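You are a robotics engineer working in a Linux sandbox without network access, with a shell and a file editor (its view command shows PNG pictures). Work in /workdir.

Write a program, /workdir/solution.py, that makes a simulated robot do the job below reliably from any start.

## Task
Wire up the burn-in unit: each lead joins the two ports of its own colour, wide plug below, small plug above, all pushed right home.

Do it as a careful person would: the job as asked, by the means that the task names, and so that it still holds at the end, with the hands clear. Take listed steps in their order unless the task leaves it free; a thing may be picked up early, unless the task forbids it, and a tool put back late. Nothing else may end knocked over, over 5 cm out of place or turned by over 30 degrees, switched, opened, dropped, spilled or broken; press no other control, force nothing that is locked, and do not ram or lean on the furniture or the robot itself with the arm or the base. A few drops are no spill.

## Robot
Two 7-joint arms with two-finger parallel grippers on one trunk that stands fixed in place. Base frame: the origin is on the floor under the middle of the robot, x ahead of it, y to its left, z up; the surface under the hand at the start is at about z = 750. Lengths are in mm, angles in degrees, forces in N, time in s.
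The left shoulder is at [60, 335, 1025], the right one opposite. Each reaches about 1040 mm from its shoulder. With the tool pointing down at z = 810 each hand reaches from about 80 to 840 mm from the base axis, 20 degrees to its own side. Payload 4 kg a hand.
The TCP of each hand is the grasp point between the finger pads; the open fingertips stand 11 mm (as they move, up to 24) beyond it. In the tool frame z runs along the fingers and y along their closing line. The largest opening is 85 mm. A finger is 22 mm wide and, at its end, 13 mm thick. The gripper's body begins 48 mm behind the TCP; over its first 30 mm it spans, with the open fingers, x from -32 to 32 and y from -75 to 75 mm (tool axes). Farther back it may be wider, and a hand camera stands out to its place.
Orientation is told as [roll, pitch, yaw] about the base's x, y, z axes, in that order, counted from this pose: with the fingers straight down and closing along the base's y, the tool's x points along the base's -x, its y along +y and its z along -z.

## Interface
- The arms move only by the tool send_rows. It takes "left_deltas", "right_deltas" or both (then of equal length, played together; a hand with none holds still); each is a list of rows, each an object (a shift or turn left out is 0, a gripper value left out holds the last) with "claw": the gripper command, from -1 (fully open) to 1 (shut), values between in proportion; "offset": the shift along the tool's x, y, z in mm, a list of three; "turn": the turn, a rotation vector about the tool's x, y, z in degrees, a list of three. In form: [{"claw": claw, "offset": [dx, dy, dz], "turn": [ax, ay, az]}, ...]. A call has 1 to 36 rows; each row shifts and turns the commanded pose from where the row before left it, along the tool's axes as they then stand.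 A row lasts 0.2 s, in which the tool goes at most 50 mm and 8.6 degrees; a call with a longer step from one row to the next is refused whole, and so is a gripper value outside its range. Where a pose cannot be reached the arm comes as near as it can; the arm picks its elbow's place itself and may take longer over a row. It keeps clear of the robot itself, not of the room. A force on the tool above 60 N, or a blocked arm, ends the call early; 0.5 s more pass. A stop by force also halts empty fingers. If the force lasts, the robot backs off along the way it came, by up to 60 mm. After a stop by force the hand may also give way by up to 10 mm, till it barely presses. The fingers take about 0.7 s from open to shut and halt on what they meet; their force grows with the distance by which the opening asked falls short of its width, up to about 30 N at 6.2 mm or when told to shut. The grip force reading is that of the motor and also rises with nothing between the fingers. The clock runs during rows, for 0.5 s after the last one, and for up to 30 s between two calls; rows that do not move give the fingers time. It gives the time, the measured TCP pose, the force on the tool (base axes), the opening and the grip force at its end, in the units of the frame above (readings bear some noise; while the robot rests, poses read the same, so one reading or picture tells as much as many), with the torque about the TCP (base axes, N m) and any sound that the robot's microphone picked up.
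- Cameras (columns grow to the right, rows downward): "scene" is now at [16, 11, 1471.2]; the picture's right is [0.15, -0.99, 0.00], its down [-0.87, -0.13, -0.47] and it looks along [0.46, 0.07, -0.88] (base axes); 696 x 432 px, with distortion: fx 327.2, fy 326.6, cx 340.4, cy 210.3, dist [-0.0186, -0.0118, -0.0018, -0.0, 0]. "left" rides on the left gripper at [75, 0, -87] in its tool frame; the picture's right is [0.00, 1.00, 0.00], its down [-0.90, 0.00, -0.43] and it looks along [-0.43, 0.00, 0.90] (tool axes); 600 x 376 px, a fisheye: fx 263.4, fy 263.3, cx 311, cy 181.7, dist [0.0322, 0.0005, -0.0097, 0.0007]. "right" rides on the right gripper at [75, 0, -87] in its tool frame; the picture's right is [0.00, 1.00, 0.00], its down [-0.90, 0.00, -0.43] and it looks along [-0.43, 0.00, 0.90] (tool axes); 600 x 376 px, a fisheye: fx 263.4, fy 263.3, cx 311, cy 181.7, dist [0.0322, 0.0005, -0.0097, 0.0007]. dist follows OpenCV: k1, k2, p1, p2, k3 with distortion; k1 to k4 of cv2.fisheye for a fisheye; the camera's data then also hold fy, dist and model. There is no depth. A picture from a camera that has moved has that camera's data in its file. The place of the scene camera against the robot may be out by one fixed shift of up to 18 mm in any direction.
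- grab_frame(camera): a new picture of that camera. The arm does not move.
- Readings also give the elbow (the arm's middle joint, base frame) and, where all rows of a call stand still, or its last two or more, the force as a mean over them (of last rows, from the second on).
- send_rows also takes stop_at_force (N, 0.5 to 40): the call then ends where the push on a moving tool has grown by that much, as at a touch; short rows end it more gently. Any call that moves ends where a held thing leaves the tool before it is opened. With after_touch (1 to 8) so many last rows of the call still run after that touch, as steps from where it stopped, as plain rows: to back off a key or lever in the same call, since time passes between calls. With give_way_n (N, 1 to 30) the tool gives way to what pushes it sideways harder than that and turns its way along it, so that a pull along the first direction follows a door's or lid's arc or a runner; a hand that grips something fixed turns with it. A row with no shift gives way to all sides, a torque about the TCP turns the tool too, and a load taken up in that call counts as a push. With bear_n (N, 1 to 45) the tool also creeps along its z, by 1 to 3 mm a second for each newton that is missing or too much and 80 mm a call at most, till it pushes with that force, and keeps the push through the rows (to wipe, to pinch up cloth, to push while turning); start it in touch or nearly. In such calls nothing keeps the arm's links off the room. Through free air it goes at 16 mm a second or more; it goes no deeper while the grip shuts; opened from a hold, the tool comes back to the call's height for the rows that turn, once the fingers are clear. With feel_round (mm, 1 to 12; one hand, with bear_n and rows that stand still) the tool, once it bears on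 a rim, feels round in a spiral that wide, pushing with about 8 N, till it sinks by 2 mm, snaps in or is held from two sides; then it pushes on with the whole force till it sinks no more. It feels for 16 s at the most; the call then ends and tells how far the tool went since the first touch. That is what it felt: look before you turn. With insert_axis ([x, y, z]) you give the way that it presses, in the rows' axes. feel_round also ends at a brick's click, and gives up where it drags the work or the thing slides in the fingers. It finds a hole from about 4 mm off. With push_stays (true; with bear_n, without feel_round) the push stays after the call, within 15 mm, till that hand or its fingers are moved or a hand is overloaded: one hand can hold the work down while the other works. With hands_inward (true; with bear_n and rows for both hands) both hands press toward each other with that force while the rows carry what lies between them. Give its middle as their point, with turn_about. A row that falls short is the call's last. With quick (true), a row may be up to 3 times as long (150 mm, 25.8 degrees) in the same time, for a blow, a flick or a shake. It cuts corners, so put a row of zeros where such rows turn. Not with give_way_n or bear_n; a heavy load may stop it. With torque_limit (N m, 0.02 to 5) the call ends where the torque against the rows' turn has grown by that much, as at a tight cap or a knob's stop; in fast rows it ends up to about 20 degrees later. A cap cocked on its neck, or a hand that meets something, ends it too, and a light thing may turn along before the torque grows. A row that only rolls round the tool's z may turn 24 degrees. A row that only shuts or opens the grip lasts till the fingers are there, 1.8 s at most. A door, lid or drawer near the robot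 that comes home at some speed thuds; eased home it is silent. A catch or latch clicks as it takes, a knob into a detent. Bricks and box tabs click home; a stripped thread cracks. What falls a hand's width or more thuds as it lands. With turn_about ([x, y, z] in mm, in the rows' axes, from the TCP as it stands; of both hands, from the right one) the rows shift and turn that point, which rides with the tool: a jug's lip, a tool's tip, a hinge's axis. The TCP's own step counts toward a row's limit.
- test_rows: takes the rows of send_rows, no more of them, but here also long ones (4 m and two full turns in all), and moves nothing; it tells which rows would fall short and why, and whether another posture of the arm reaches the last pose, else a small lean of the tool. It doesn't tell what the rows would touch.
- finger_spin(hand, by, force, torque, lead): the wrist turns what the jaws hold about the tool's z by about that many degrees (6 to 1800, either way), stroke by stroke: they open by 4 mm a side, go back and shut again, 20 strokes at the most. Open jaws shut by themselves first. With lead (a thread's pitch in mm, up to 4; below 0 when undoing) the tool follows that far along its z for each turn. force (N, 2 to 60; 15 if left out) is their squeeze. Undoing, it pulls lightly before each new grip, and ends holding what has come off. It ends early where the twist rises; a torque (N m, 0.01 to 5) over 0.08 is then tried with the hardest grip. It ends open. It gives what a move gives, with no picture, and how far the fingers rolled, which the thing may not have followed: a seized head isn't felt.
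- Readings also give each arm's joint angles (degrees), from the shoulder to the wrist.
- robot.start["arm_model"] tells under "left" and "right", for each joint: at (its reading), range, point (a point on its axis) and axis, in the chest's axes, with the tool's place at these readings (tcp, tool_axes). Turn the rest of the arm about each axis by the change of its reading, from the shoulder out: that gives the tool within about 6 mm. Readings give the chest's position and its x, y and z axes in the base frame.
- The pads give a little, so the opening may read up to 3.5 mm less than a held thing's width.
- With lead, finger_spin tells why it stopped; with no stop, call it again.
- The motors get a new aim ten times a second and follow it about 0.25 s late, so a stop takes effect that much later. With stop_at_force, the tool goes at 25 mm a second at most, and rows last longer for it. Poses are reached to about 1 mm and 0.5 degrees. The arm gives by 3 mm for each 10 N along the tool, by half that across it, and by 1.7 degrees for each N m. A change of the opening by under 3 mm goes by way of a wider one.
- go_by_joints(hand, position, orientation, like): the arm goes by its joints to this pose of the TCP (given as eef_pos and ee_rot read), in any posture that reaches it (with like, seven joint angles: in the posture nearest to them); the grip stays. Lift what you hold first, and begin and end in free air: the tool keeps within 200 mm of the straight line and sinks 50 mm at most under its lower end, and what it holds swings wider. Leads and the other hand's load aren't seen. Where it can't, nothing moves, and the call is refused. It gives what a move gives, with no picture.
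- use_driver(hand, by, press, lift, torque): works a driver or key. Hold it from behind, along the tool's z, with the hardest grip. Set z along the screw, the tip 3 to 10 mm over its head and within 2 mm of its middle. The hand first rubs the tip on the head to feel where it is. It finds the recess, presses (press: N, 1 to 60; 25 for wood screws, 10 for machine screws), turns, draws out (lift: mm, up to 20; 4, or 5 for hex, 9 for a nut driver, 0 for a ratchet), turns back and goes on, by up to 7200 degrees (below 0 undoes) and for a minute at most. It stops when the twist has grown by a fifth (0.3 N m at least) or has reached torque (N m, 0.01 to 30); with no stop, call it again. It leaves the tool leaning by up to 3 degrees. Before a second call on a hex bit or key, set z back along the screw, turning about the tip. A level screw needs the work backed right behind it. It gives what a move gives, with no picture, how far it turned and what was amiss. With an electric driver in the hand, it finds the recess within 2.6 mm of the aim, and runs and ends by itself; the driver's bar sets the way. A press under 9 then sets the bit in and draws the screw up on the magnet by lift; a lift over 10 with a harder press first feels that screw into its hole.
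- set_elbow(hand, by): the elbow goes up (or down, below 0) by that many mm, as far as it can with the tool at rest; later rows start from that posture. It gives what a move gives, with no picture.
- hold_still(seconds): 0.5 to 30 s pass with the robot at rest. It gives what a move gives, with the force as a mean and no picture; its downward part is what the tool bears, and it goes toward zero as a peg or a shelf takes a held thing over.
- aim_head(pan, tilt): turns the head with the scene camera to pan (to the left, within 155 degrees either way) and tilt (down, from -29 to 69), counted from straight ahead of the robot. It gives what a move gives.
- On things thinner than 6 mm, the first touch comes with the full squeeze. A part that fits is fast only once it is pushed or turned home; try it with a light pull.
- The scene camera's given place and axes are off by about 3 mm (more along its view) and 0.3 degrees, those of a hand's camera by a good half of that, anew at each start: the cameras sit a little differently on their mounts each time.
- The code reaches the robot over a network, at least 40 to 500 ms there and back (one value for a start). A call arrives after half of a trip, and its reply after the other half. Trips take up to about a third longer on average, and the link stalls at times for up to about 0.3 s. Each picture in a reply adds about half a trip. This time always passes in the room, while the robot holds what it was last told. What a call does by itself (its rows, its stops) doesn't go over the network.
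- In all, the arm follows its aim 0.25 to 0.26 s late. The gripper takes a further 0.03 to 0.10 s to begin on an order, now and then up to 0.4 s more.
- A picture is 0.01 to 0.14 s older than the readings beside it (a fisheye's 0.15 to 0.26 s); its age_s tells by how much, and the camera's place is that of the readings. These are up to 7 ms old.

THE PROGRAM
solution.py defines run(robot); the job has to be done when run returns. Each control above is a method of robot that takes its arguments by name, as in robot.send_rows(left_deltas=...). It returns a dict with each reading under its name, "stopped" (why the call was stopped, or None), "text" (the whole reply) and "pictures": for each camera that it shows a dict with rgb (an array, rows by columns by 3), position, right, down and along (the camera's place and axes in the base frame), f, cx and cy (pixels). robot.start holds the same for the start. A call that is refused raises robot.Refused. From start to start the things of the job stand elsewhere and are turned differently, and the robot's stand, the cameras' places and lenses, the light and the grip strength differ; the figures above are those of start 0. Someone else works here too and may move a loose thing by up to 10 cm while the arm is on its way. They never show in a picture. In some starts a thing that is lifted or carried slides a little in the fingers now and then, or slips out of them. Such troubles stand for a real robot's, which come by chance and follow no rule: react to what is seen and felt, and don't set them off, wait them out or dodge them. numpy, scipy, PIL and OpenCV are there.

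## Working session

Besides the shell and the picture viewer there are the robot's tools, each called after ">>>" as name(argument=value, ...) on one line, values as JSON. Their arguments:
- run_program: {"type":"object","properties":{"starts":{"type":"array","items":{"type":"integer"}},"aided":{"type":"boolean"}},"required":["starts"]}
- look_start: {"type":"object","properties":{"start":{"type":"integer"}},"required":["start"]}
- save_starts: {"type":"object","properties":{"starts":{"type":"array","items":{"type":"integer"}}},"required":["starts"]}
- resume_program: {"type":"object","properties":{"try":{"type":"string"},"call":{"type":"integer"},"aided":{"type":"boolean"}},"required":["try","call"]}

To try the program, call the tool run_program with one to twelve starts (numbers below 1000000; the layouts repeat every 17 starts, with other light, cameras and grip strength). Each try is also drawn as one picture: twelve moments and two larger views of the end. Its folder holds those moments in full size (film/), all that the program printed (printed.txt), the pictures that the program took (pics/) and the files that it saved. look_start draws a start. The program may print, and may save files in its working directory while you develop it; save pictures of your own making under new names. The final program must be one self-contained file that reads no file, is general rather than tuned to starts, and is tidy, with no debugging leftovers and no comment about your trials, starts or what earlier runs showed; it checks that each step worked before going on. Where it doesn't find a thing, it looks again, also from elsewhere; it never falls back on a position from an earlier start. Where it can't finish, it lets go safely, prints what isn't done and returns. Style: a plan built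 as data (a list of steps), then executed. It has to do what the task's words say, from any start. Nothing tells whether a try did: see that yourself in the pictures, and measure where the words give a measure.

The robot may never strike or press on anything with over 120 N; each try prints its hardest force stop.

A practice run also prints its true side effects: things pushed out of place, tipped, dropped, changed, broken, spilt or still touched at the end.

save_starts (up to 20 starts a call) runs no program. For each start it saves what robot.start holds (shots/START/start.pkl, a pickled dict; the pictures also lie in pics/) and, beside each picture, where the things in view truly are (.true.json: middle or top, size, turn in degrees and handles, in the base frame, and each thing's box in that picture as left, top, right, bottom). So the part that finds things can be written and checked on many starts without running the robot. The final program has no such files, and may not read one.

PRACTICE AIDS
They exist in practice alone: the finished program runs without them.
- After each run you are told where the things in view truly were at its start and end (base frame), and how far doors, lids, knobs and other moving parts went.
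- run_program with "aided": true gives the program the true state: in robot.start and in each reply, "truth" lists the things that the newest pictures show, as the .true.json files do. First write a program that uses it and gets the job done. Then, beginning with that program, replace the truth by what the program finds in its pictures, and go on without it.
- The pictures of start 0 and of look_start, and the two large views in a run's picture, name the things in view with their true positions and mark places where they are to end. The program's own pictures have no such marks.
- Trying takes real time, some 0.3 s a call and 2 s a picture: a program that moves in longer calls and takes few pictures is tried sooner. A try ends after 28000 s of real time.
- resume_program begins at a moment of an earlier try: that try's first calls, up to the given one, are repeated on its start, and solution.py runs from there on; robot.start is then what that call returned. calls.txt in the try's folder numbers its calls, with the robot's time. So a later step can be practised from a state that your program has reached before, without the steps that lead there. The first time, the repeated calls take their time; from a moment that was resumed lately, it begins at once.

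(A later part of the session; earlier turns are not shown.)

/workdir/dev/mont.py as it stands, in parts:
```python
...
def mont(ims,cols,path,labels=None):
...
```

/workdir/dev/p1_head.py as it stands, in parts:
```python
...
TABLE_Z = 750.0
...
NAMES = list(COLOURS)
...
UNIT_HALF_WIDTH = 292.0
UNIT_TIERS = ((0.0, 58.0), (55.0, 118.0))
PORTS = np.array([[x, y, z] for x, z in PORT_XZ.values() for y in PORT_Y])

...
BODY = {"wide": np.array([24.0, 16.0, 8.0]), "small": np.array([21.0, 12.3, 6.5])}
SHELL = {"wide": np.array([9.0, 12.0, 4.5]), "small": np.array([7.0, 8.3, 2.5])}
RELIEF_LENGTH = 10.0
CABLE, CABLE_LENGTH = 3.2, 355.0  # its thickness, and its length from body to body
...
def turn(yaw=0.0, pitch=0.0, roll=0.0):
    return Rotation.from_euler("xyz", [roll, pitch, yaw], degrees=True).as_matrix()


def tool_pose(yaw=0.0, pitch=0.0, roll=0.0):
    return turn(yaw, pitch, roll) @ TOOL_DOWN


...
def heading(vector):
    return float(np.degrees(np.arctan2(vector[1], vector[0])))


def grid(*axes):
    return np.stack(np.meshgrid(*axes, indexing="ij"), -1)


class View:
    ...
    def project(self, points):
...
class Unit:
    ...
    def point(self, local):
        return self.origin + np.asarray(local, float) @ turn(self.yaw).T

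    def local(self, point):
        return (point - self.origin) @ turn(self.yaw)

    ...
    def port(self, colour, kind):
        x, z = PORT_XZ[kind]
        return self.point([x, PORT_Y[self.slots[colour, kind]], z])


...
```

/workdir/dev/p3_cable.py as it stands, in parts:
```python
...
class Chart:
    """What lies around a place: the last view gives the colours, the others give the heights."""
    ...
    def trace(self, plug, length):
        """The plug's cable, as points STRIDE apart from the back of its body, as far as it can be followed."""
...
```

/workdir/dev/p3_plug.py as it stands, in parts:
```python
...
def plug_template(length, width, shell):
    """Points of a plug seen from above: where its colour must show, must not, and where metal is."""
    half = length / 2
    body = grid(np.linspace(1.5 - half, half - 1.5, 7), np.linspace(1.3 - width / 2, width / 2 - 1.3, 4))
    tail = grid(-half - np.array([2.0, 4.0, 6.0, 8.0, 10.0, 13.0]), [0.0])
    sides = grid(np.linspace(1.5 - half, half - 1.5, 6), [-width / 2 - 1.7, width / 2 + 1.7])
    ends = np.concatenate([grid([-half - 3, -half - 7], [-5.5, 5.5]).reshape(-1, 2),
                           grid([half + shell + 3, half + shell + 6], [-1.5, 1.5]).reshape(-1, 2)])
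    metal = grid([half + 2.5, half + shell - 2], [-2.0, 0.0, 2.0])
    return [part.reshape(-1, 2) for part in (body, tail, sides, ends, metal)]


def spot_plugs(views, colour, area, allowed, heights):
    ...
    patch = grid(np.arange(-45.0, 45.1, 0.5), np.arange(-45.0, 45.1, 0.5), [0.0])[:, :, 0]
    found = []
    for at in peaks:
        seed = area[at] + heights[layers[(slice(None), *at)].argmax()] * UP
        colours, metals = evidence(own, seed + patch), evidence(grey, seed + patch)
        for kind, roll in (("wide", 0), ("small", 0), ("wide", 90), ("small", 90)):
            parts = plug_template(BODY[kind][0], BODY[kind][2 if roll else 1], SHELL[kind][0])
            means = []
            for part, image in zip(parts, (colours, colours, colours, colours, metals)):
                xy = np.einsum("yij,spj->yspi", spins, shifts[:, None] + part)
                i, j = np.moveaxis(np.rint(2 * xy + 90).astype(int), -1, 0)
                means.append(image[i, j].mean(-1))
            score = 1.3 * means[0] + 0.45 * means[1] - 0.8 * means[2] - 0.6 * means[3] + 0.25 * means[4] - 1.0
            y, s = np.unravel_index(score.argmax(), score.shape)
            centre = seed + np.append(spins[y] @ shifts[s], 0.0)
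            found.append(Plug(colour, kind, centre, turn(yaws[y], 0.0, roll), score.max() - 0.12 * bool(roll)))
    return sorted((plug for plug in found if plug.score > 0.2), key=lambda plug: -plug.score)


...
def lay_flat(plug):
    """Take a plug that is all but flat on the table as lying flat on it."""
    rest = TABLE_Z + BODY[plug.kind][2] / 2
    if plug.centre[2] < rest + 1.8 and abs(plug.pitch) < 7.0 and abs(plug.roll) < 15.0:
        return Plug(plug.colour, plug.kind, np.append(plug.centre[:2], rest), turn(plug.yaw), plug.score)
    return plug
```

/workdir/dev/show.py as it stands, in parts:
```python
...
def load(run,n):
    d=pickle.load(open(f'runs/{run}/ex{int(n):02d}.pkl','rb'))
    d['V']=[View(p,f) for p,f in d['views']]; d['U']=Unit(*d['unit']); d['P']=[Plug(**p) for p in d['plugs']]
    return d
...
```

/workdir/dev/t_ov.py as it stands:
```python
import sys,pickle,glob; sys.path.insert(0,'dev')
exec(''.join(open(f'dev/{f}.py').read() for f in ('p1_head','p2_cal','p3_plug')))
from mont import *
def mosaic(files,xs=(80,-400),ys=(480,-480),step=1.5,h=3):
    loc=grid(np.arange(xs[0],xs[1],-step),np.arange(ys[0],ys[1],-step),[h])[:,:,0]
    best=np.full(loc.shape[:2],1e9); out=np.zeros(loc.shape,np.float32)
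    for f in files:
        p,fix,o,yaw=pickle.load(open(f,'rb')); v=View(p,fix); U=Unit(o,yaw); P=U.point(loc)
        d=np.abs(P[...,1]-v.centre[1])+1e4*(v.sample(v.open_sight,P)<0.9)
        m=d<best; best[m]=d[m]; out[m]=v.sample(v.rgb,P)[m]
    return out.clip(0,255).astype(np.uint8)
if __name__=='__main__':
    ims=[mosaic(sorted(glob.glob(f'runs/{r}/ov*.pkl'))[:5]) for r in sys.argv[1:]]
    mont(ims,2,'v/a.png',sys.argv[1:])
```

```bash
cd /workdir; cat dev/p6_job.py; cat dev/p9_debug.py; cat dev/x4.py; cat dev/show.py; cat dev/t_ch.py
```

```text
# ---------------------------------------------------------------- the job

ATTEMPTS, ROUNDS = 6, 3
LOOK_HEIGHT, CARRY_HEIGHT = 135.0, 120.0
OUTSIDE = -150.0  # hanging leads stay nearer to the unit than this
SKIM = 12.0  # fingers raised by this much clear what lies on the table
PUSH = 22.0


def at_height(point, height):
    return np.array([point[0], point[1], TABLE_Z + height])


class Job:
    """What is known of the scene, and the steps that the plan is made of."""

    def __init__(self, robot):
        self.robot = robot
        self.hands = [Hand(robot, "left"), Hand(robot, "right")]
        self.unit = None
        self.seated = set()
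        self.last_seen = {}

    def use(self, hand):
        for other in self.hands:
            if other is not hand:
                other.park()
        return hand

    def hand_for(self, point):
        return self.use(self.hands[int(point[1] < 0)])

    # -- getting to know the scene

    def spot_unit(self):
        for hand in self.hands:
            hand.park()
        for pan, tilt in ((0, 58), (0, 48), (15, 55), (-15, 55)):
            self.robot.aim_head(pan=pan, tilt=tilt)
            self.robot.hold_still(seconds=0.5)
            self.unit = find_unit(View(self.robot.grab_frame(camera="scene")["pictures"]["scene"]))
            if self.unit is not None:
                return True
        return False

    def survey_unit(self):
        stations = [(-10, 160, 185, 0, -25), (-20, 190, 170, 50, -20), (-20, 110, 170, -50, -20),
                    (-45, 90, 105, 0, -25), (-45, 210, 105, 0, -25), (-70, 140, 110, 0, 0)]
        albums = [[], []]
        for back in (0.0, 25.0, -15.0):
            for hand, album in zip(self.hands, albums):
                self.use(hand).travel(self.unit.point([-90.0, 170.0 * hand.side, 230.0]), self.unit.yaw)
                album[:0] = [hand.look_from(self.unit.point([x - back, y * hand.side, z]),
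                                            tool_pose(self.unit.yaw + yaw * hand.side, pitch)).picture
                             for x, y, z, yaw, pitch in stations]
            rough = [find_unit(View(album[0]), self.unit) or self.unit for album in albums]
            fit = measure_unit(albums, Unit(np.mean([u.origin for u in rough], 0), np.mean([u.yaw for u in rough])))
            if fit is not None:
                self.unit, (self.hands[0].fix, self.hands[1].fix) = fit
                self.unit.slots = read_port_colours([View(picture, hand.fix) for hand, album in zip(self.hands, albums)
                                                     for picture in album], self.unit)
                return True
        return False

    def order_leads(self):
        """The leads in the order to take them: what lies on top first, else what lies nearest to the unit."""
        on_top, sightings = np.zeros((8, 8)), {colour: [] for colour in NAMES}
        for y in (-300.0, -150.0, 0.0, 150.0, 300.0):
            _, view = self.overview(self.unit.point([-85.0, y, 200.0]))
            on_top += lying_on_top(view, self.table_area((-240, -10), (y - 95, y + 95), 1.0) + 3.0 * UP)
            for colour in NAMES:
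                sightings[colour] += self.spot([view], colour, (-240, 60), (y - 110, y + 110), [5])[:1]
        for colour, plugs in sightings.items():
            if plugs:
                self.last_seen[colour] = max(plugs, key=lambda plug: plug.score).centre
        covers = on_top > on_top.T + 2
        waiting = sorted(range(8), key=lambda i: -self.last_seen.get(NAMES[i], np.zeros(3)) @ self.unit.inward)
        order = []
        while waiting:
            order.append(min(waiting, key=lambda i: covers[waiting, i].sum()))
            waiting.remove(order[-1])
        return [NAMES[i] for i in order]

    # -- finding a plug

    def table_area(self, xs, ys, step=2.0):
        return self.unit.point(grid(np.arange(*xs, step), np.arange(*ys, step), [0.0])[:, :, 0])

    def overview(self, station, hand=None):
        hand = hand or self.hand_for(station)
        hand.travel(at_height(station, 230.0), self.unit.yaw)
        return hand, hand.look_from(station, tool_pose(self.unit.yaw))

    def spot(self, views, colour, xs, ys, heights):
        """Rough poses of loose plugs on the mat, leaving out the unit and the plugs that sit in it."""
        area, view = self.table_area(xs, ys), views[-1]
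        x, y, _ = np.moveaxis(self.unit.local(area), -1, 0)
        allowed = (x < -6.0) | (np.abs(y) > UNIT_HALF_WIDTH + 6.0)
        allowed &= cv2.blur(view.sample(view.classes == BARE, area, 1.0), (25, 25)) > 0.3
        for key in self.seated:
            if key[0] == colour and len(views) == 1:
                home = view.project(self.unit.port(*key) - 14.0 * self.unit.inward)
                allowed &= np.linalg.norm(view.project(area + heights[0] * UP) - home, axis=2) > 12.0
        homes = [self.unit.port(*key) - 12.0 * self.unit.inward for key in self.seated]
        return [plug for plug in spot_plugs(views, colour, area, allowed, heights)
                if all(np.linalg.norm(plug.centre - home) > 15.0 for home in homes)]

    def examine(self, hand, colour, point):
        """Three close views of a place, and the plugs of the colour that they show there."""
        x, y, _ = self.unit.local(point)
        views = [hand.look_from(self.unit.point([x + dx, y + dy, LOOK_HEIGHT]), tool_pose(self.unit.yaw))
                 for dx, dy in ((45.0, 38.0), (45.0, -38.0), (-15.0, 0.0))]
        guesses = self.spot(views, colour, (x - 60, x + 60), (y - 70, y + 70), [5, 12, 20, 30, 42])
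        plugs = []
        while guesses and len(plugs) < 3:
            first = guesses[0]
            same = [g for g in guesses if np.linalg.norm(g.centre - first.centre) < 16.0]
            guesses = [g for g in guesses if np.linalg.norm(g.centre - first.centre) >= 16.0]
            plugs.append(fit_plug([g for g in same if g.score > first.score - 0.25][:4], views))
        return views, [plug for plug in plugs if plug is not None and plug.score > 0.4]

    def find_plug(self, colour, kind):
        """Look over the table from place to place till the plug is found; gives the hand, plug and views."""
        port = self.unit.port(colour, kind)
        first = self.unit.local(self.last_seen.get(colour, port))[1]
        others = sorted(np.arange(-330.0, 331.0, 165.0), key=lambda y: abs(y - first))
        examined = []
        for x, y in [(-80.0, first)] + [(-110.0, y) for y in others]:
            station = self.unit.point([x, y, 230.0])
            hand, view = self.overview(station, self.hand_for(station + port))
            guesses = self.spot([view], colour, (-290, 60), (y - 230, y + 230), [5])
            for guess in sorted(guesses, key=lambda g: -g.score - 0.2 * (g.kind == kind))[:6]:
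                if any(np.linalg.norm(guess.centre - point) < 35.0 for point in examined):
                    continue
                examined.append(guess.centre)
                if hand.side * (guess.centre + port)[1] < -120.0:
                    hand = self.hand_for(guess.centre + port)
                    hand.travel(at_height(guess.centre, 230.0), self.unit.yaw)
                views, plugs = self.examine(hand, colour, guess.centre)
                plugs = [plug for plug in plugs if plug.kind == kind]
                if plugs:
                    plug = lay_flat(max(plugs, key=lambda plug: plug.score))
                    self.last_seen[colour] = plug.centre
                    return hand, plug, views
        return None

    # -- handling a plug

    def doorway(self, plug, point):
        """Where to come down or go up for a point, so as not to reach through a hanging lead."""
        x, y, _ = self.unit.local(point)
        if any(key[0] != plug.colour and abs(self.unit.local(self.unit.port(*key))[1] - y) < 130.0 for key in self.seated):
            return point + min(0.0, OUTSIDE - x) * self.unit.inward
        return point

    def choose_grip(self, hand, plug, views, tried):
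        """The cleanest grip that a hand can reach, passing over ways that have just failed."""
        grips = plan_grips(views, plug, self.unit, self.seated)
        grips.sort(key=lambda grip: grip.cost + sum(0.5 * (np.linalg.norm(grip.landing - spot) < 5) for spot in tried))
        port = self.unit.port(plug.colour, plug.kind) - 15.0 * self.unit.inward + 21.0 * UP
        verdicts = {}
        for grip in grips:
            way = grip.purpose, bool(grip.axes[:, 0] @ plug.axes[:, 0] < 0)
            if way not in verdicts:
                poses = [(at_height(grip.landing, LOOK_HEIGHT), grip.axes), (grip.position, grip.axes)]
                if grip.purpose == "plug":
                    poses += [poses[0], (port, tool_pose(self.unit.yaw))]
                hands = sorted(self.hands, key=lambda other: other is not hand)
                verdicts[way] = next((other for other in hands if other.can_reach(*poses)), None)
            if verdicts[way] is not None:
                return verdicts[way], grip
        return None

    def pick_up(self, hand, plug, grip):
        """Take the grip and draw the plug out; False, with the hand empty and clear, if it did not take."""
        hover = grip.landing + SKIM * UP
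        door = self.doorway(plug, hover)
        if self.use(hand).parked:
            hand.travel(at_height(door, 230.0), self.unit.yaw)
        hand.move((at_height(door, LOOK_HEIGHT), grip.axes), opening=grip.opening, rest=2)
        hand.move((door + 8.0 * UP, grip.axes), step=20.0)
        hand.move((door, grip.axes), (hover, grip.axes), step=5.0, stop_at_force=6.0)
        if not hand.stopped:
            hand.settle(hover, grip.axes)
            hand.move((grip.landing, grip.axes), step=3.0, stop_at_force=6.0)
        if np.linalg.norm(hand.position - grip.landing) < 3.5:
            hand.move((grip.position, grip.axes), step=4.0, stop_at_force=6.0)
        held = np.linalg.norm(hand.position - grip.position) < 3.5
        if held:
            hand.set_opening(0.0)
            held = 1.0 < hand.width < BODY[plug.kind][1] + (1.2 if grip.purpose == "plug" else 5.0)
        if not held:
            hand.set_opening(grip.opening)
            hand.shift(SKIM * UP, step=6.0)
            hand.move((self.doorway(plug, hand.position), hand.axes), step=8.0)
            hand.rise(TABLE_Z + LOOK_HEIGHT, step=20.0)
            return None
        hold = Hold(plug, grip, hand.position, hand.axes)
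        drawn = hand.position - 15.0 * turn(plug.yaw)[:, 0] + 3.0 * UP
        hand.move((drawn, hold.axes), (self.doorway(plug, drawn) + (SKIM - 3.0) * UP, hold.axes), step=6.0)
        return hold

    def let_go(self, hand, opening):
        hand.set_opening(opening)
        hand.shift(-25.0 * hand.axes[:, 2], step=12.0)
        hand.rise(TABLE_Z + LOOK_HEIGHT, step=20.0)

    def put_down(self, hand, hold):
        """Lay the plug down in the open, flat and pointing at the unit as far as the arm allows."""
        plug, grip = hold.plug, hold.grip
        y = self.unit.local(plug.centre)[1]
        spot = self.unit.point([OUTSIDE - 10.0, np.clip(y, -280.0, 320.0), 0.0])
        swing = wrap(self.unit.yaw - plug.yaw)
        on_edge = abs(hand.width - BODY[plug.kind][2]) < 1.0 or abs(plug.roll) > 45.0
        roll = -50.0 * np.sign(plug.roll or 1.0) * on_edge
        for share in (1.0, 0.7, 0.4, 0.0):
            spin = turn(plug.yaw + share * swing, 0.0, roll) @ turn(plug.yaw, plug.pitch).T
            axes = spin @ grip.axes
            position = spot + spin @ (grip.position - plug.centre)
            position[2] = TABLE_Z + 4.0 - (HAND_POINTS @ axes.T)[:, 2].min()
            above = position + max(hand.position[2] - position[2], 8.0) * UP
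            if hand.can_reach((above, axes), (position, axes)):
                hand.move((above, axes), (position + 8.0 * UP, axes), step=10.0)
                hand.move((position, axes), step=4.0, stop_at_force=6.0)
                break
        self.let_go(hand, grip.opening)

    def side_step(self, colour, kind):
        """The way round a cable that hangs from the port above."""
        slot = self.unit.slots[colour, kind]
        taken = [self.unit.slots[key] for key in self.seated if key[1] == "small"]
        if kind == "small" or slot not in taken:
            return np.zeros(3)
        side = max((1, -1), key=lambda side: (slot - side not in taken, side * PORT_Y[slot]))
        return 35.0 * side * turn(self.unit.yaw)[:, 1]

    def push_home(self, hand, hold):
        """Carry the plug over the other leads to its port and push it in; else take it back out."""
        plug, inward = hold.plug, self.unit.inward
        width = BODY[plug.kind][1]
        axes = tool_pose(self.unit.yaw, hold.lean)
        mouth = self.unit.port(plug.colour, plug.kind) - axes @ hold.tip
        entry = mouth - 14.0 * inward + self.side_step(plug.colour, plug.kind)
        height = CARRY_HEIGHT + hold.tip[2]
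        hand.rise(TABLE_Z + height, step=15.0)
        hand.move((at_height(entry, height), axes), step=15.0)
        if abs(hand.width - width) > 1.2:
            return False
        hand.move((entry, axes), (mouth - 6.0 * inward, axes), step=12.0)
        hand.settle(mouth - 6.0 * inward, axes)
        hand.look()
        hand.sounds = hand.sounds.replace("snap", "")
        if abs(hand.width - width) < 1.2:
            hand.move((mouth + 34.0 * inward, axes), step=2.0, stop_at_force=PUSH)
        if "snap" not in hand.sounds and abs(hand.width - width) < 1.2:
            hand.send([{}, {}], bear_n=PUSH, feel_round=5.0, insert_axis=(inward @ hand.axes).tolist())
        if "snap" in hand.sounds:
            return True
        hand.shift(-20.0 * inward, step=5.0)
        hand.rise(TABLE_Z + height, step=15.0)
        return False

    def connect(self, colour, kind):
        tried = []
        for _ in range(ATTEMPTS):
            found = self.find_plug(colour, kind)
            if found is None:
                return False
            hand, plug, views = found
            choice = self.choose_grip(hand, plug, views, tried)
            if choice is None:
                return False
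            hand, grip = choice
            tried.append(grip.landing)
            hold = self.pick_up(hand, plug, grip)
            if hold is None:
                continue
            if grip.purpose == "plug" and abs(hand.width - BODY[kind][1]) < 1.2 and self.push_home(hand, hold):
                self.let_go(hand, BODY[kind][1] + 10.0)
                self.seated.add((colour, kind))
                return True
            self.put_down(hand, hold)
        return False

    def inspect(self):
        for y in (-210.0, -70.0, 70.0, 210.0):
            hand = self.hand_for(self.unit.point([0.0, y, 0.0]))
            hand.travel(self.unit.point([-60.0, y, 230.0]), self.unit.yaw)
            views = [hand.look_from(self.unit.point([x, y + dy, z]), tool_pose(self.unit.yaw))
                     for x, dy, z in ((65.0, -35.0, 160.0), (65.0, 35.0, 160.0))]
            _pickle.dump([(v.picture, hand.fix) for v in views], open("insp%d.pkl" % y, "wb"))


def run(robot):
    job = Job(robot)
    if not (job.spot_unit() and job.survey_unit()):
        print("Not done: the unit was not found, so no lead is plugged in.")
        return
    plan = [(colour, kind) for colour in job.order_leads() for kind in BODY]
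    for _ in range(ROUNDS):
        for colour, kind in plan:
            if (colour, kind) not in job.seated and (kind == "wide" or (colour, "wide") in job.seated):
                job.connect(colour, kind)
    job.inspect()
    for hand in job.hands:
        hand.park()
    print("Not done:", [step for step in plan if step not in job.seated])


# ---- development logging (not part of the final program)
import time as _time, pickle as _pickle
_S = dict(clock=0.0, calls=0, n=0)
_M = None
def _f(v): return "(" + ",".join("%.1f" % x for x in np.ravel(v)) + ")"
def _log(*a):
    with open("log.txt", "a") as f: print("[%d %.0fs]" % (_S["calls"], _S["clock"]), *a, file=f)
def _wrap(cls, name, after):
    inner = getattr(cls, name)
    def outer(*a, **k):
        r = inner(*a, **k); after(r, *a, **k); return r
    setattr(cls, name, outer)
def _noted(r, self, reply, target=None):
    _S["clock"] = reply["clock"]; _S["reply"] = reply
    _M.write("%d %.0f %s %s ypr %s miss %s F %s w %.1f %s %s\n" % (_S["calls"], _S["clock"], self.name[0], _f(self.position), _f(reply[self.name + "_ee_rot"][::-1]), _f(self.position - target[0]) if target else "-", _f(self.force), self.width, (reply["stopped"] or "")[:30], " ".join(l for l in reply["text"].splitlines() if l.startswith("heard")))); _M.flush()
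    h = [l for l in reply["text"].splitlines() if l.startswith("heard")]
    if (h and h != ["heard: snap"]) or (reply["stopped"] and np.linalg.norm(self.force) > 25): _log("   ", self.name, h, reply["stopped"], _f(self.force))
_wrap(Hand, "note", _noted)
def _pl(job, p): return "%s %s at %s yaw %.0f p %.0f r %.0f sc %.2f" % (p.colour, p.kind, _f(job.unit.local(p.centre)), p.yaw, p.pitch, p.roll, p.score)
_wrap(Job, "survey_unit", lambda r, j: _log("unit", r, _f(j.unit.origin), "%.2f" % j.unit.yaw, _f(j.hands[0].fix), _f(j.hands[1].fix), "".join(c[0] for k in BODY for c in sorted(NAMES, key=lambda c: j.unit.slots.get((c, k), 0)))))
_wrap(Job, "order_leads", lambda r, j: _log("order", r))
_wrap(Job, "overview", lambda r, j, *a: _pickle.dump((r[1].picture, r[0].fix, j.unit.origin, j.unit.yaw), open("ov%03d.pkl" % _S["calls"], "wb")))
def _examined(r, j, hand, colour, point):
    _S["n"] += 1
    _pickle.dump(dict(views=[(v.picture, hand.fix) for v in r[0]], colour=colour, point=point, unit=(j.unit.origin, j.unit.yaw, j.unit.slots), seated=set(j.seated), plugs=[vars(p) for p in r[1]]), open("ex%02d.pkl" % _S["n"], "wb"))
    if not r[1]: _log("ex%d" % _S["n"], colour, _f(j.unit.local(point)), "nothing")
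_wrap(Job, "examine", _examined)
_wrap(Job, "find_plug", lambda r, j, c, k: _log("ex%d" % _S["n"], _pl(j, r[1]) if r else "NOT FOUND %s %s" % (c, k)))
def _grip(p, g): return "%s at %.0f slide %.0f open %.0f tips %.1f cost %.2f" % (g.purpose, (g.position - p.centre) @ turn(p.yaw)[:, 0], (g.landing - g.position) @ turn(p.yaw)[:, 0], g.opening, g.position[2] - 774, g.cost)
_wrap(Job, "choose_grip", lambda r, j, *a: r is None and _log("NO GRIP"))
def _picked(r, j, h, p, g):
    _log("   ", h.name, _grip(p, g), "->", "ok" if r else "FAIL", "w %.1f" % _S.get("w", -1), _f(_S.get("pos", g.position) - g.position)); _S.pop("w", 0); _S.pop("pos", 0)
_wrap(Job, "pick_up", _picked)
_wrap(Hand, "set_opening", lambda r, h, o: o == 0 and _S.update(w=h.width, pos=h.position))
def _sent(r, h, rows, target=None, **o):
    if o.get("stop_at_force") == PUSH or "feel_round" in o:
        _log("    push" if "stop_at_force" in o else "    FEEL", _f(h.position - (target[0] - 34 * np.array([1, 0, 0]))) if target else _f(h.position), h.sounds, "w %.1f" % h.width, _f(h.force), "" if h.stopped else "unstopped")
_wrap(Hand, "send", _sent)
_wrap(Job, "push_home", lambda r, j, h, p: r or _log("    PUSH FAILED w %.1f" % h.width))
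_run = run
class _Counting:
    def __init__(self, robot): self._r = robot
    def __getattr__(self, n):
        v = getattr(self._r, n)
        if n in ("start", "Refused"): return v
        def call(**k):
            _S["calls"] += 1
            return v(**k)
        return call
def run(robot):
    global _M; _M = open('moves.txt', 'w')
    _run(_Counting(robot))

def _run(robot):
    job = Job(robot)
    job.spot_unit(); job.survey_unit()
    for hand, ys in ((job.hands[1], (-330.0, -190.0, -60.0)), (job.hands[0], (70.0, 200.0, 330.0))):
        job.use(hand).travel(job.unit.point([-100.0, ys[0], 230.0]), job.unit.yaw)
        for y in ys:
            for x in (-40.0, -190.0):
                v = hand.look_from(job.unit.point([x, y, 170.0]), tool_pose(job.unit.yaw))
                _pickle.dump((v.picture, hand.fix, job.unit.origin, job.unit.yaw), open("ov%03d.pkl" % _S["calls"], "wb"))
    if abs(job.unit.origin[1] - 40) > 5: return
    kind = "wide" if job.unit.origin[0] > 520 else "small"
    job.last_seen["red"] = job.unit.point([-100, 300, 0])
    if not job.connect("red", "wide"): return
    if kind == "small" and not job.connect("red", "small"): return
    hand = job.hands[0]
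    port = job.unit.port("red", kind); axes = tool_pose(job.unit.yaw)
    g = port - 15 * job.unit.inward + 21 * UP
    hand.move((at_height(g, 150), axes), opening=28.0, rest=2); hand.move((g + 10 * UP, axes)); hand.settle(g + 10 * UP, axes)
    hand.move((g, axes), step=3, stop_at_force=6.0); hand.set_opening(0.0); hand.sounds = ""
    for i in range(16):
        hand.send([{"offset": [0.5, 0, 0]}, {}, {}, {}])
        _log("pull", kind, _f(hand.position - g), _f(hand.force), hand.sounds[-12:], "w %.1f" % hand.width)
        if "pop" in hand.sounds: break
    job.let_go(hand, 26.0)
    for k, (x, dy, z) in enumerate(((65.0, -35.0, 160.0), (65.0, 35.0, 160.0))):
        v = hand.look_from(job.unit.point([x, 210 + dy, z]), tool_pose(job.unit.yaw))
        _pickle.dump((v.picture, hand.fix, job.unit.origin, job.unit.yaw), open("half%d.pkl" % k, "wb"))
"""show.py RUN n n n ... : first close view of each examine, unit at the top, with the fitted plugs"""
import sys,pickle; sys.path.insert(0,'dev')
exec(''.join(open(f'dev/{f}.py').read() for f in ('p1_head','p2_cal','p3_plug','p3_cable','p4_grip')))
from mont import *
def load(run,n):
    d=pickle.load(open(f'runs/{run}/ex{int(n):02d}.pkl','rb'))
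    d['V']=[View(p,f) for p,f in d['views']]; d['U']=Unit(*d['unit']); d['P']=[Plug(**p) for p in d['plugs']]
    return d
if __name__=='__main__':
    ims=[];labs=[];run=None
    for a in sys.argv[1:]:
        if '_' in a: run=a; continue
        k=0
        if '.' in a: a,k=a.split('.'); k=int(k)
        d=load(run,a); v=d['V'][k]; im=v.rgb.copy()
        for p in d['P']: cv2.circle(im,tuple(v.project(p.point([16,0,0])).astype(int)),2,(255,0,255),-1)
        c=int(np.clip(v.project(d['point'])[0],160,440))
        ims.append(cv2.resize(im[:240,c-160:c+160][::-1,::-1],None,fx=1.25,fy=1.25,interpolation=cv2.INTER_CUBIC)); labs.append(f"{run[4:]} {a} {d['colour']}")
    mont(ims,min(3,len(ims)),'v/a.png',labs)
import sys,time; sys.path.insert(0,'dev')
from show import *
ims=[];labs=[]
def draw(d,ch,traces):
    v=d['V'][-1]; im=cv2.resize(v.rgb,None,fx=2,fy=2,interpolation=cv2.INTER_CUBIC); im2=(im*0.35).astype(np.uint8)
    col=cv2.applyColorMap(((ch.points[:,2]-750)*4).clip(0,255).astype(np.uint8)[:,None],cv2.COLORMAP_TURBO)[:,0,::-1]
    for p,c,b in zip(v.project(ch.points)*2+.5,col,ch.bulky): cv2.circle(im2,tuple(p.astype(int)),1 if b else 2,c.tolist(),-1)
    for t in traces:
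        for p in v.project(t)*2+.5: cv2.circle(im,tuple(p.astype(int)),2,(255,0,255),-1)
    c=int(np.clip(v.project(d['point'])[0],140,460))*2
    return [cv2.resize(i[:480,c-280:c+280][::-1,::-1],None,fx=.7,fy=.7,interpolation=cv2.INTER_AREA) for i in (im,im2)]
if __name__=='__main__':
  for a in sys.argv[1:]:
    if '_' in a: run=a; continue
    d=load(run,a); t=time.time(); ch=Chart(d['V'],d['U'],d['point']-[40,0,0],120); t1=time.time()
    tr=[ch.trace(p,130) for p in d['P']]; print(a,'%.1f %.1f'%(t1-t,time.time()-t1),[np.round(x[::4,2]-750).astype(int).tolist() for x in tr])
    ims+=draw(d,ch,tr); labs+=[a,'']
  mont(ims,4,'v/a.png',labs)
```

```bash
cd /workdir; cat dev/t_ov2.py; cat dev/mont.py; ls runs; python3 dev/t_ov2.py 015_start21 015_start22 015_start24 015_start25 2>&1 | tail -3
```

```text
import sys; sys.path.insert(0,'dev')
from t_ov import *
def mos(files,xs=(30,-350),ys=(410,-420),step=1.3,h=3):
    loc=grid(np.arange(xs[0],xs[1],-step),np.arange(ys[0],ys[1],-step),[h])[:,:,0]
    best=np.full(loc.shape[:2],1e9); out=np.zeros(loc.shape,np.float32)
    for f in files:
        p,fix,o,yaw=pickle.load(open(f,'rb')); v=View(p,fix); U=Unit(o,yaw); P=U.point(loc)
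        uv=v.project(P)
        d=np.abs(P[...,1]-v.centre[1])+0.3*np.abs(P[...,0]-v.centre[0]-40)+1e4*(v.sample(v.open_sight,P)<0.9)
        m=d<best; best[m]=d[m]; out[m]=v.sample(v.balanced,P)[m]
    return out.clip(0,255).astype(np.uint8)
if __name__=='__main__':
  rs=sorted(glob.glob('runs/015_*'))+sorted(glob.glob('runs/016_*'))
  ims=[mos(sorted(glob.glob(r+'/ov*.pkl'))[:12]) for r in rs]
  labs=[int(r[-2:])%17 for r in rs]
  mont(ims[:9],2,'v/a.png',labs[:9]); mont(ims[9:],2,'v/b.png',labs[9:])
import cv2,numpy as np
def mont(ims,cols,path,labels=None):
    h=max(i.shape[0] for i in ims); w=max(i.shape[1] for i in ims)
    out=np.zeros((h*((len(ims)+cols-1)//cols),w*cols,3),np.uint8)
    for k,i in enumerate(ims):
        i=np.ascontiguousarray(i).copy()
        if i.ndim==2: i=cv2.cvtColor(i,cv2.COLOR_GRAY2RGB)
        if labels: cv2.putText(i,str(labels[k]),(3,14),0,0.45,(0,0,0),3); cv2.putText(i,str(labels[k]),(3,14),0,0.45,(255,255,0),1)
        out[k//cols*h:k//cols*h+i.shape[0],k%cols*w:k%cols*w+i.shape[1]]=i
    cv2.imwrite(path,out[...,::-1])
002_start1
003_start0
004_start0
005_start0
006_start0
007_start11
007_start4
007_start5
009_start0
009_start4
009_start5
010_start1
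010_start16
011_start16
012_start16
013_start0
013_start1
013_start13
013_start16
013_start4
013_start5
014_start13
015_start17
015_start18
015_start19
015_start20
015_start21
015_start22
015_start23
015_start24
015_start25
016_start26
016_start27
016_start28
016_start29
016_start30
016_start31
016_start32
016_start33
```

View /workdir/v/a.png

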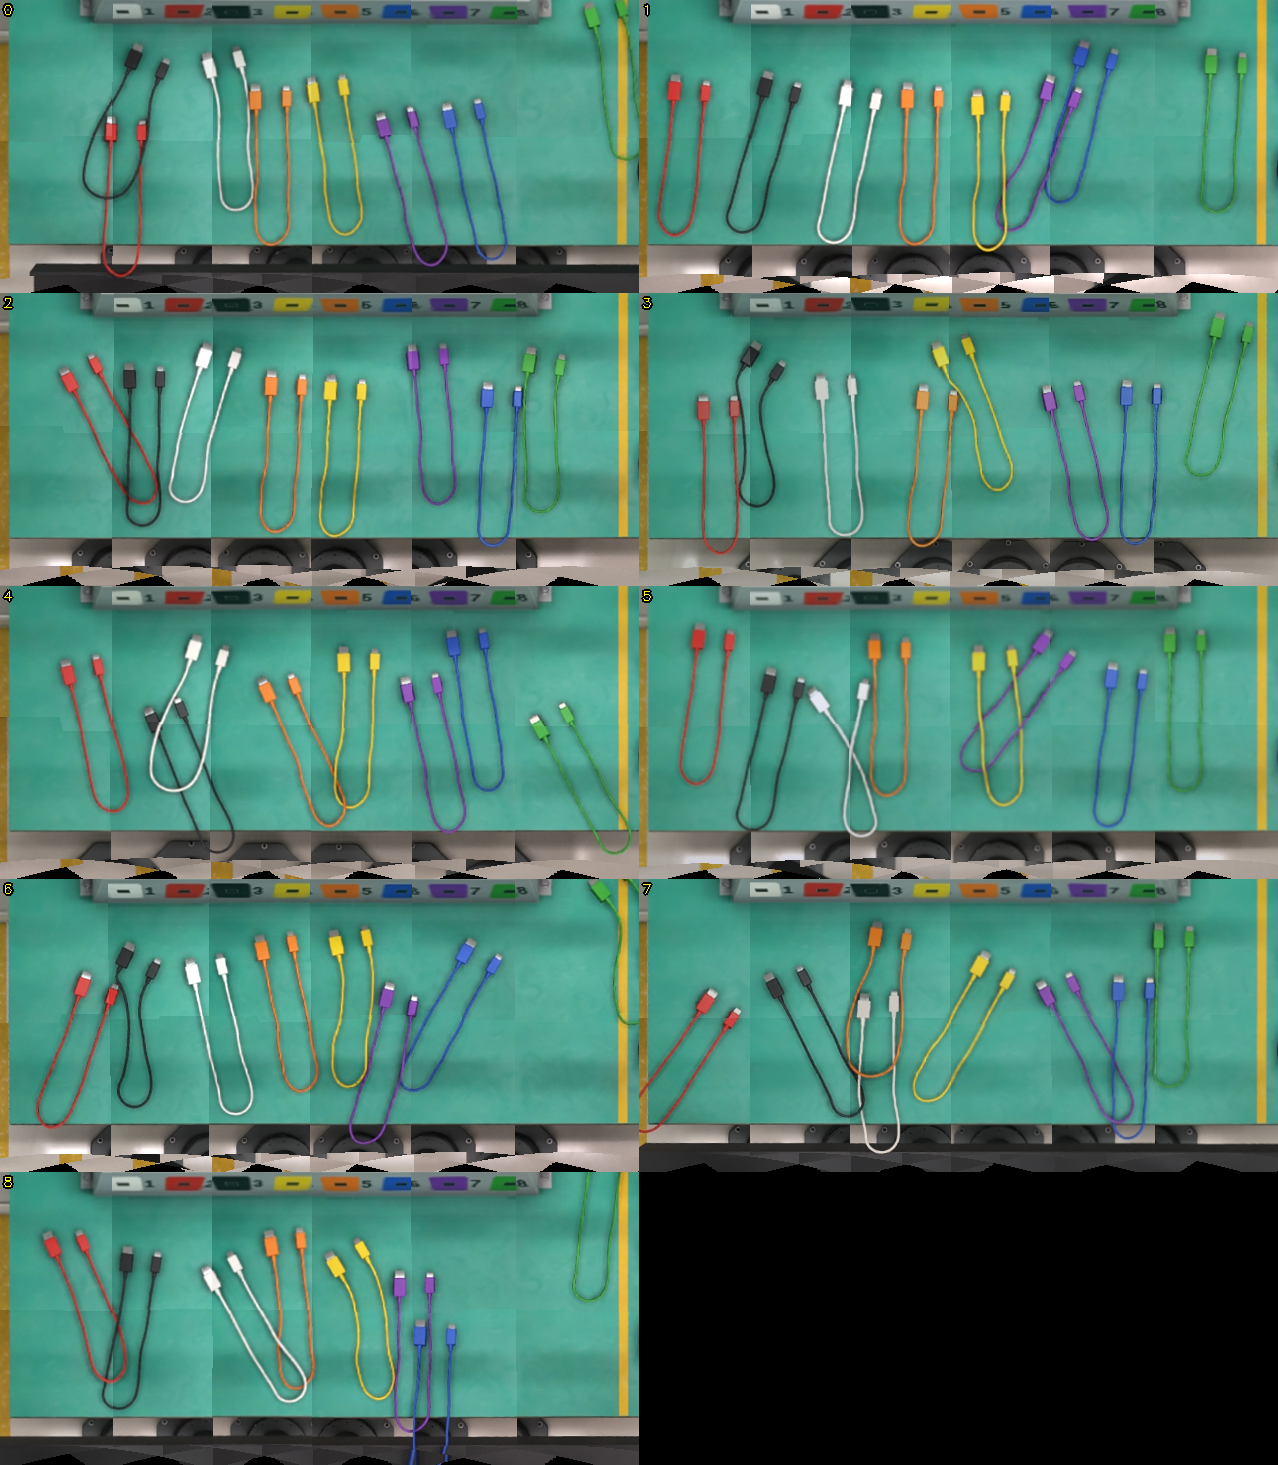

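View /workdir/v/b.png

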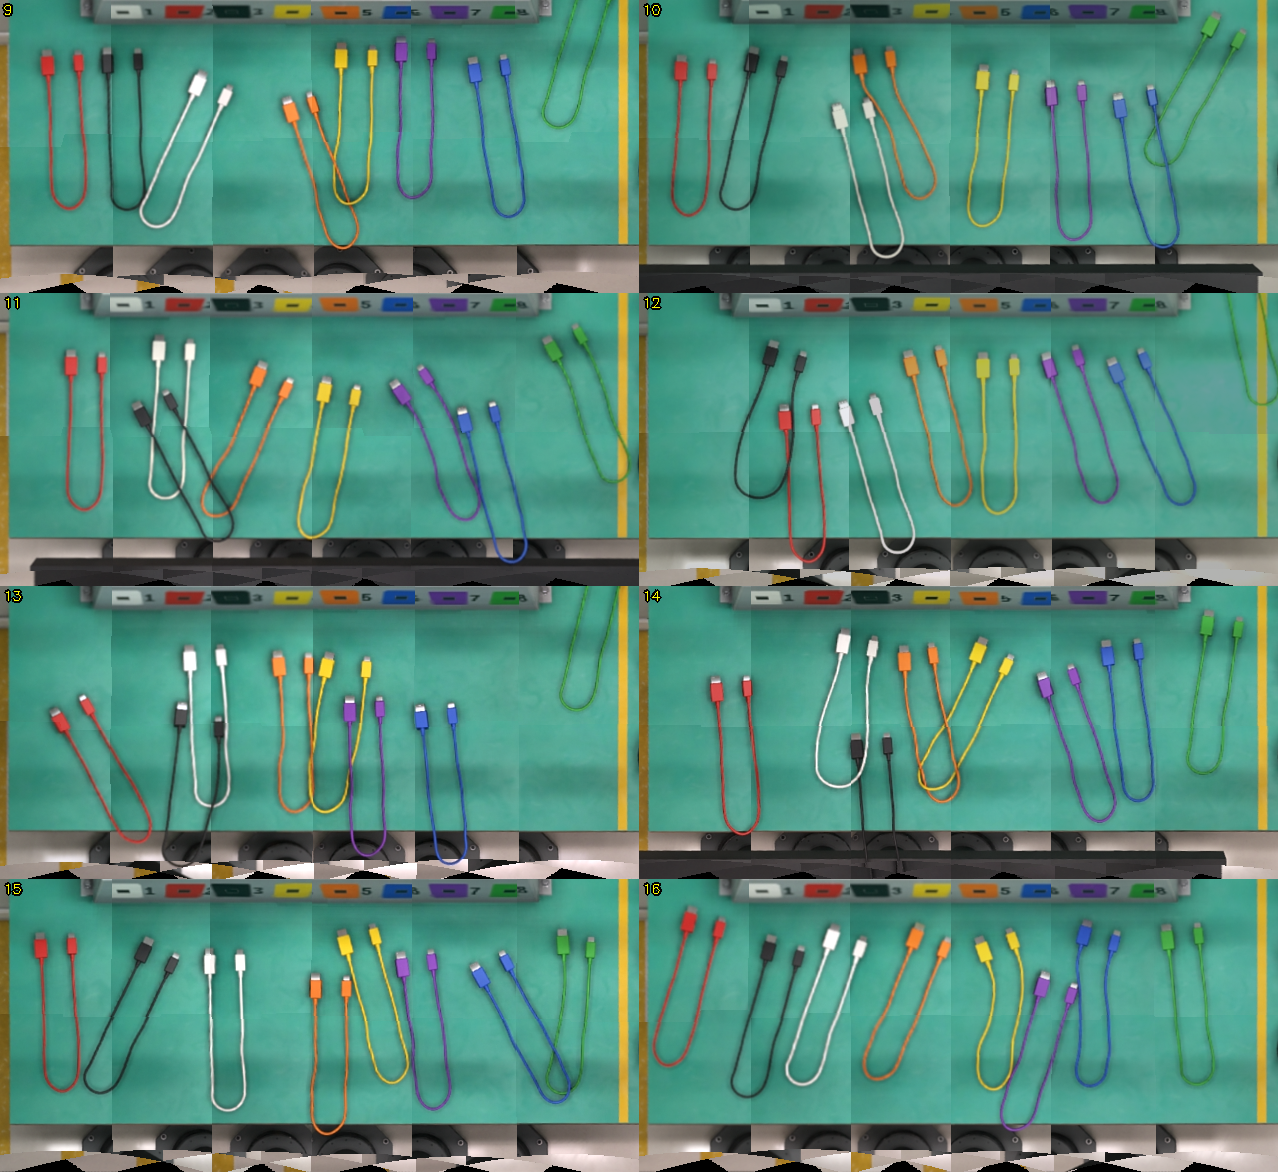

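```bash
cd /workdir; cat > dev/p4_grip.py <<'EOF'


# ---------------------------------------------------------------- the grips

FINGER_LENGTH, FINGER_THICKNESS, TIP_BEYOND_TCP = 22.0, 13.0, 24.0
HAND_POINTS = np.concatenate([  # fingers, knuckles, body and camera, in the tool frame
    grid(xs, ys, zs).reshape(-1, 3) for xs, ys, zs in (
        ([-11, 0, 11], [-26, -13, 13, 26], [24, 10, -5]), ([-16, 0, 16], [-50, -30, 30, 50], [-20, -35]),
        ([-32, 0, 32], [-68, -35, 0, 35, 68], [-48, -65]), ([55, 80, 100], [-25, 0, 25], [-68, -90]))])


@dataclass
class Grip:
    """The fingers come down at the landing, slide along the lead to the position and shut there."""
    landing: np.ndarray
    position: np.ndarray
    axes: np.ndarray
    opening: float
    behind: float  # how far along the lead it is behind the plug's middle
    cost: float
    for_plugging: bool = False


@dataclass
class Hold:
    """A plug in the fingers, with the pose that the hand had when they shut."""
    plug: Plug
    grip: Grip
    position: np.ndarray
    axes: np.ndarray

    @property
    def tip(self):
        """The plug's tip in the tool frame; the fingers have centred it."""
        reach = BODY[self.plug.kind][0] / 2 + SHELL[self.plug.kind][0]
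        return (self.plug.point([reach, 0.0, 0.0]) - self.position) @ self.axes * [1.0, 0.0, 1.0]

    @property
    def lean(self):
        """The pitch of the tool that makes the plug level."""
        forward = self.plug.axes[:, 0] @ self.axes
        return -float(np.degrees(np.arctan2(forward[2], -forward[0])))


def near_cable(points, cable):
    return np.linalg.norm(points[:, None, :2] - cable[:, :2], axis=2).min(1) < 4.6


def plan_grips(chart, others, middle, frame, size, behind, slides):
    """The ways to shut the fingers on a thing of this width and height, priced by what else they would meet."""
    width, height = size
    thin = height <= CABLE
    near = others & (np.linalg.norm((chart.points - middle)[:, :2], axis=1) < 75.0)
    u, v, level = ((chart.points[near] - middle) @ frame + [0.0, 0.0, height / 2]).T
    v = np.abs(v)
    bulky = chart.bulky[near] & (level > -2.0) & (level < 22.0)
    lying = ~bulky & (level > -3.0) & (level < 5.0)
    raised = ~bulky & (level >= 5.0)
    dip = FINGER_LENGTH / 2 * abs(frame[2, 0])

    def area(things, start, end, inner, outer):
        along = np.abs(u - (start + end) / 2) < abs(end - start) / 2 + FINGER_LENGTH / 2 + 1.0
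        return (things & along & (v >= inner) & (v <= outer)).sum() * CELL ** 2 / 100.0

    grips = []
    for opening in width + np.array([7.0, 13.0, 22.0]):
        inner, outer = opening / 2 - 1.0, opening / 2 + FINGER_THICKNESS + 1.0
        for slide in slides:
            under = area(lying, slide, slide, 0.0 if thin else width / 2, outer)
            cost = (0.012 * abs(opening - width - (13.0 if thin else 7.0))
                    + (3.0 * under if thin else 0.3 * min(under, 1.0))
                    + 0.5 * area(raised, slide, slide, inner, outer)
                    + 0.15 * area(raised & (level > 40.0), slide, slide, outer, 50.0)
                    + 6.0 * area(bulky, slide, slide, width / 2 + 1.0, outer)
                    + 2.0 * area(raised & (level < 45.0), slide, slide, 0.0, inner))
            if slide:
                cost += (0.25 + 0.008 * abs(slide) + 0.1 * area(lying | raised, slide, 0.0, width / 2, outer)
                         + 0.6 * area(bulky, slide, 0.0, width / 2 + 1.0, outer))
            tips = middle + (-6.0 if thin else 1.0 - height / 2) * frame[:, 2]
            floor = 0.4 if thin else CABLE + 0.5 if under > 0.08 else 1.0
            tips[2] = max(tips[2], TABLE_Z + dip + floor)
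            position = tips + TIP_BEYOND_TCP * frame[:, 2]
            grips += [Grip(position + slide * frame[:, 0], position, frame @ tool_pose(yaw), opening, behind, cost)
                      for yaw in (0.0, 180.0)]
    return grips


def body_grips(chart, plug, cable):
    """Grips on the plug's body; those on its rear, with the camera behind, serve to plug it in."""
    length, width, height = BODY[plug.kind]
    on_edge = abs(plug.roll) > 45.0
    size = (height, width) if on_edge else (width, height)
    pitch = float(np.clip(plug.pitch, -35.0, 35.0)) if abs(plug.pitch) > 7.0 else 0.0
    frame = turn(plug.yaw, pitch)
    u, v, h = ((chart.points - plug.centre) @ turn(plug.yaw, plug.pitch)).T
    own = chart.colours == NAMES.index(plug.colour)
    grey = (chart.colours >= NAMES.index("white")) & ((h < size[1] / 2 + 2.0) | chart.bulky)
    on_plug = (np.abs(v) < size[0] / 2 + 3.0) & (u > -length / 2 - RELIEF_LENGTH) & (u < length / 2 + 12.0)
    on_cable = (np.abs(v) < size[0] / 2 + 2.5) & near_cable(chart.points, cable[:14])
    others = ~((on_plug | on_cable) & (own | grey))
    slides = [0.0] if pitch else np.arange(-42.0, 42.1, 6.0)
    grips = []
    for behind, price in ((4.0, 0.0), (9.0, 0.25), (13.0, 0.6), (-8.0, 0.0), (-14.0, 0.2)):
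        for grip in plan_grips(chart, others, plug.centre - behind * frame[:, 0], frame, size, behind, slides):
            grip.for_plugging = behind > 0 and grip.axes[:, 0] @ frame[:, 0] < 0 and not on_edge
            grip.cost += price + (0.0 if grip.for_plugging else 1.7)
            grips.append(grip)
    return grips


def cable_grips(chart, plug, cable):
    """Grips on the plug's cable, all along it."""
    grips = []
    for k in range(4, len(cable) - 3, 2):
        others = ~near_cable(chart.points, cable[max(k - 7, 0):k + 8])
        frame = turn(heading(cable[k - 3] - cable[k + 3]))
        behind = BODY[plug.kind][0] / 2 + k * STRIDE
        grips += plan_grips(chart, others, cable[k - 2:k + 3].mean(0), frame, (CABLE, CABLE), behind, [0.0])
    return grips


def is_clear(grip, unit, seated):
    """Whether the hand keeps off the unit, the plugs that sit in it and what lies beyond the leads' area."""
    points = unit.local(np.concatenate([point + HAND_POINTS @ grip.axes.T for point in (grip.landing, grip.position)]))
    x, y, z = points.T
    if ((y < AREA_Y[0]) & (z < 40.0)).any():
        return False
    if any(((x > front - 3) & (z < top + 4) & (np.abs(y) < UNIT_HALF_WIDTH + 5)).any() for front, top in UNIT_TIERS):
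        return False
    offsets = [points - unit.local(unit.port(*key)) + [17.0, 0.0, 0.0] for key in seated]
    return not any(((np.abs(offset[:, :2]) < [20.0, 13.0]).all(1) & (offset[:, 2] < 11.0)).any() for offset in offsets)
EOF
python3 - <<'EOF'
import re
s=open('/workdir/dev/p1_head.py').read()
s=s.replace("PORTS = np.array([[x, y, z]","AREA_Y = (-418.0, 400.0)  # the part of the bench that the leads lie on\nPORTS = np.array([[x, y, z]")
open('/workdir/dev/p1_head.py','w').write(s)
s=open('/workdir/dev/p3_plug.py').read()
s=s.replace("""    return [part.reshape(-1, 2) for part in (body, tail, sides, ends, metal)]""","""    ahead = grid(half + shell + np.array([6.0, 10.0, 14.0]), [-3.0, 0.0, 3.0])
    return [part.reshape(-1, 2) for part in (body, tail, sides, ends, metal, ahead)]""")
s=s.replace("""zip(parts, (colours, colours, colours, colours, metals))""","""zip(parts, (colours, colours, colours, colours, metals, colours))""")
s=s.replace("""            y, s = np.unravel_index(score.argmax(), score.shape)
            centre""","""            score -= 2.0 * (means[5] - 0.6).clip(0)  # a strip of tape goes on where a plug ends
            y, s = np.unravel_index(score.argmax(), score.shape)
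            centre""")
open('/workdir/dev/p3_plug.py','w').write(s)
EOF
cat > dev/t_gr.py <<'EOF'
import sys,time; sys.path.insert(0,'dev')
from show import *
from t_ch import draw
def fingers(im,v,g,col,sc=2):
    for pos in (g.landing,g.position):
        for s in (1,-1):
            q=np.array([[-11,s*g.opening/2,24],[11,s*g.opening/2,24],[11,s*(g.opening/2+13),24],[-11,s*(g.opening/2+13),24]])
            cv2.polylines(im,[(v.project(pos+q@g.axes.T)*sc+.5).astype(np.int32)],True,col if pos is g.position else (255,255,255),1)
if __name__=='__main__':
  ims=[];labs=[]
  for a in sys.argv[1:]:
    if '_' in a: run=a; continue
    d=load(run,a)
    if not d['P']: continue
    t=time.time(); p=lay_flat(min(d['P'],key=lambda p:np.linalg.norm(p.centre-d['point'])))
    ch=Chart(d['V'],d['U'],p.centre-[20,0,0],110); tr=ch.trace(p,100)
    B=sorted([g for g in body_grips(ch,p,tr) if is_clear(g,d['U'],d['seated'])],key=lambda g:g.cost)
    C=sorted([g for g in cable_grips(ch,p,tr) if is_clear(g,d['U'],d['seated'])],key=lambda g:g.cost+g.behind/100)
    v=d['V'][-1]; im=cv2.resize(v.rgb,None,fx=2,fy=2,interpolation=cv2.INTER_CUBIC)
    if B: fingers(im,v,B[0],(255,0,255))
    if C: fingers(im,v,C[0],(255,255,0))
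    c=np.clip(v.project(p.centre)*2,160,[1040,590]).astype(int)
    ims.append(im[c[1]-160:c[1]+120,c[0]-155:c[0]+155][::-1,::-1]); labs.append(f"{a} "+(f"B{B[0].behind:.0f} {B[0].cost:.2f} z{B[0].position[2]-774:.1f} " if B else '')+(f"C{C[0].behind:.0f} {C[0].cost:.2f}" if C else ''))
  mont(ims,4,'v/a.png',labs)
EOF
time python3 dev/t_gr.py 013_start4 $(seq 1 20)
```

```text
Traceback (most recent call last):
  File "/workdir/dev/t_gr.py", line 13, in <module>
    d=load(run,a)
  File "/workdir/dev/show.py", line 6, in load
    d=pickle.load(open(f'runs/{run}/ex{int(n):02d}.pkl','rb'))
                  ~~~~^^^^^^^^^^^^^^^^^^^^^^^^^^^^^^^^^^^^^^^
FileNotFoundError: [Errno 2] No such file or directory: 'runs/013_start4/ex20.pkl'

real	0m21.409s
user	0m20.553s
sys	0m0.938s
```

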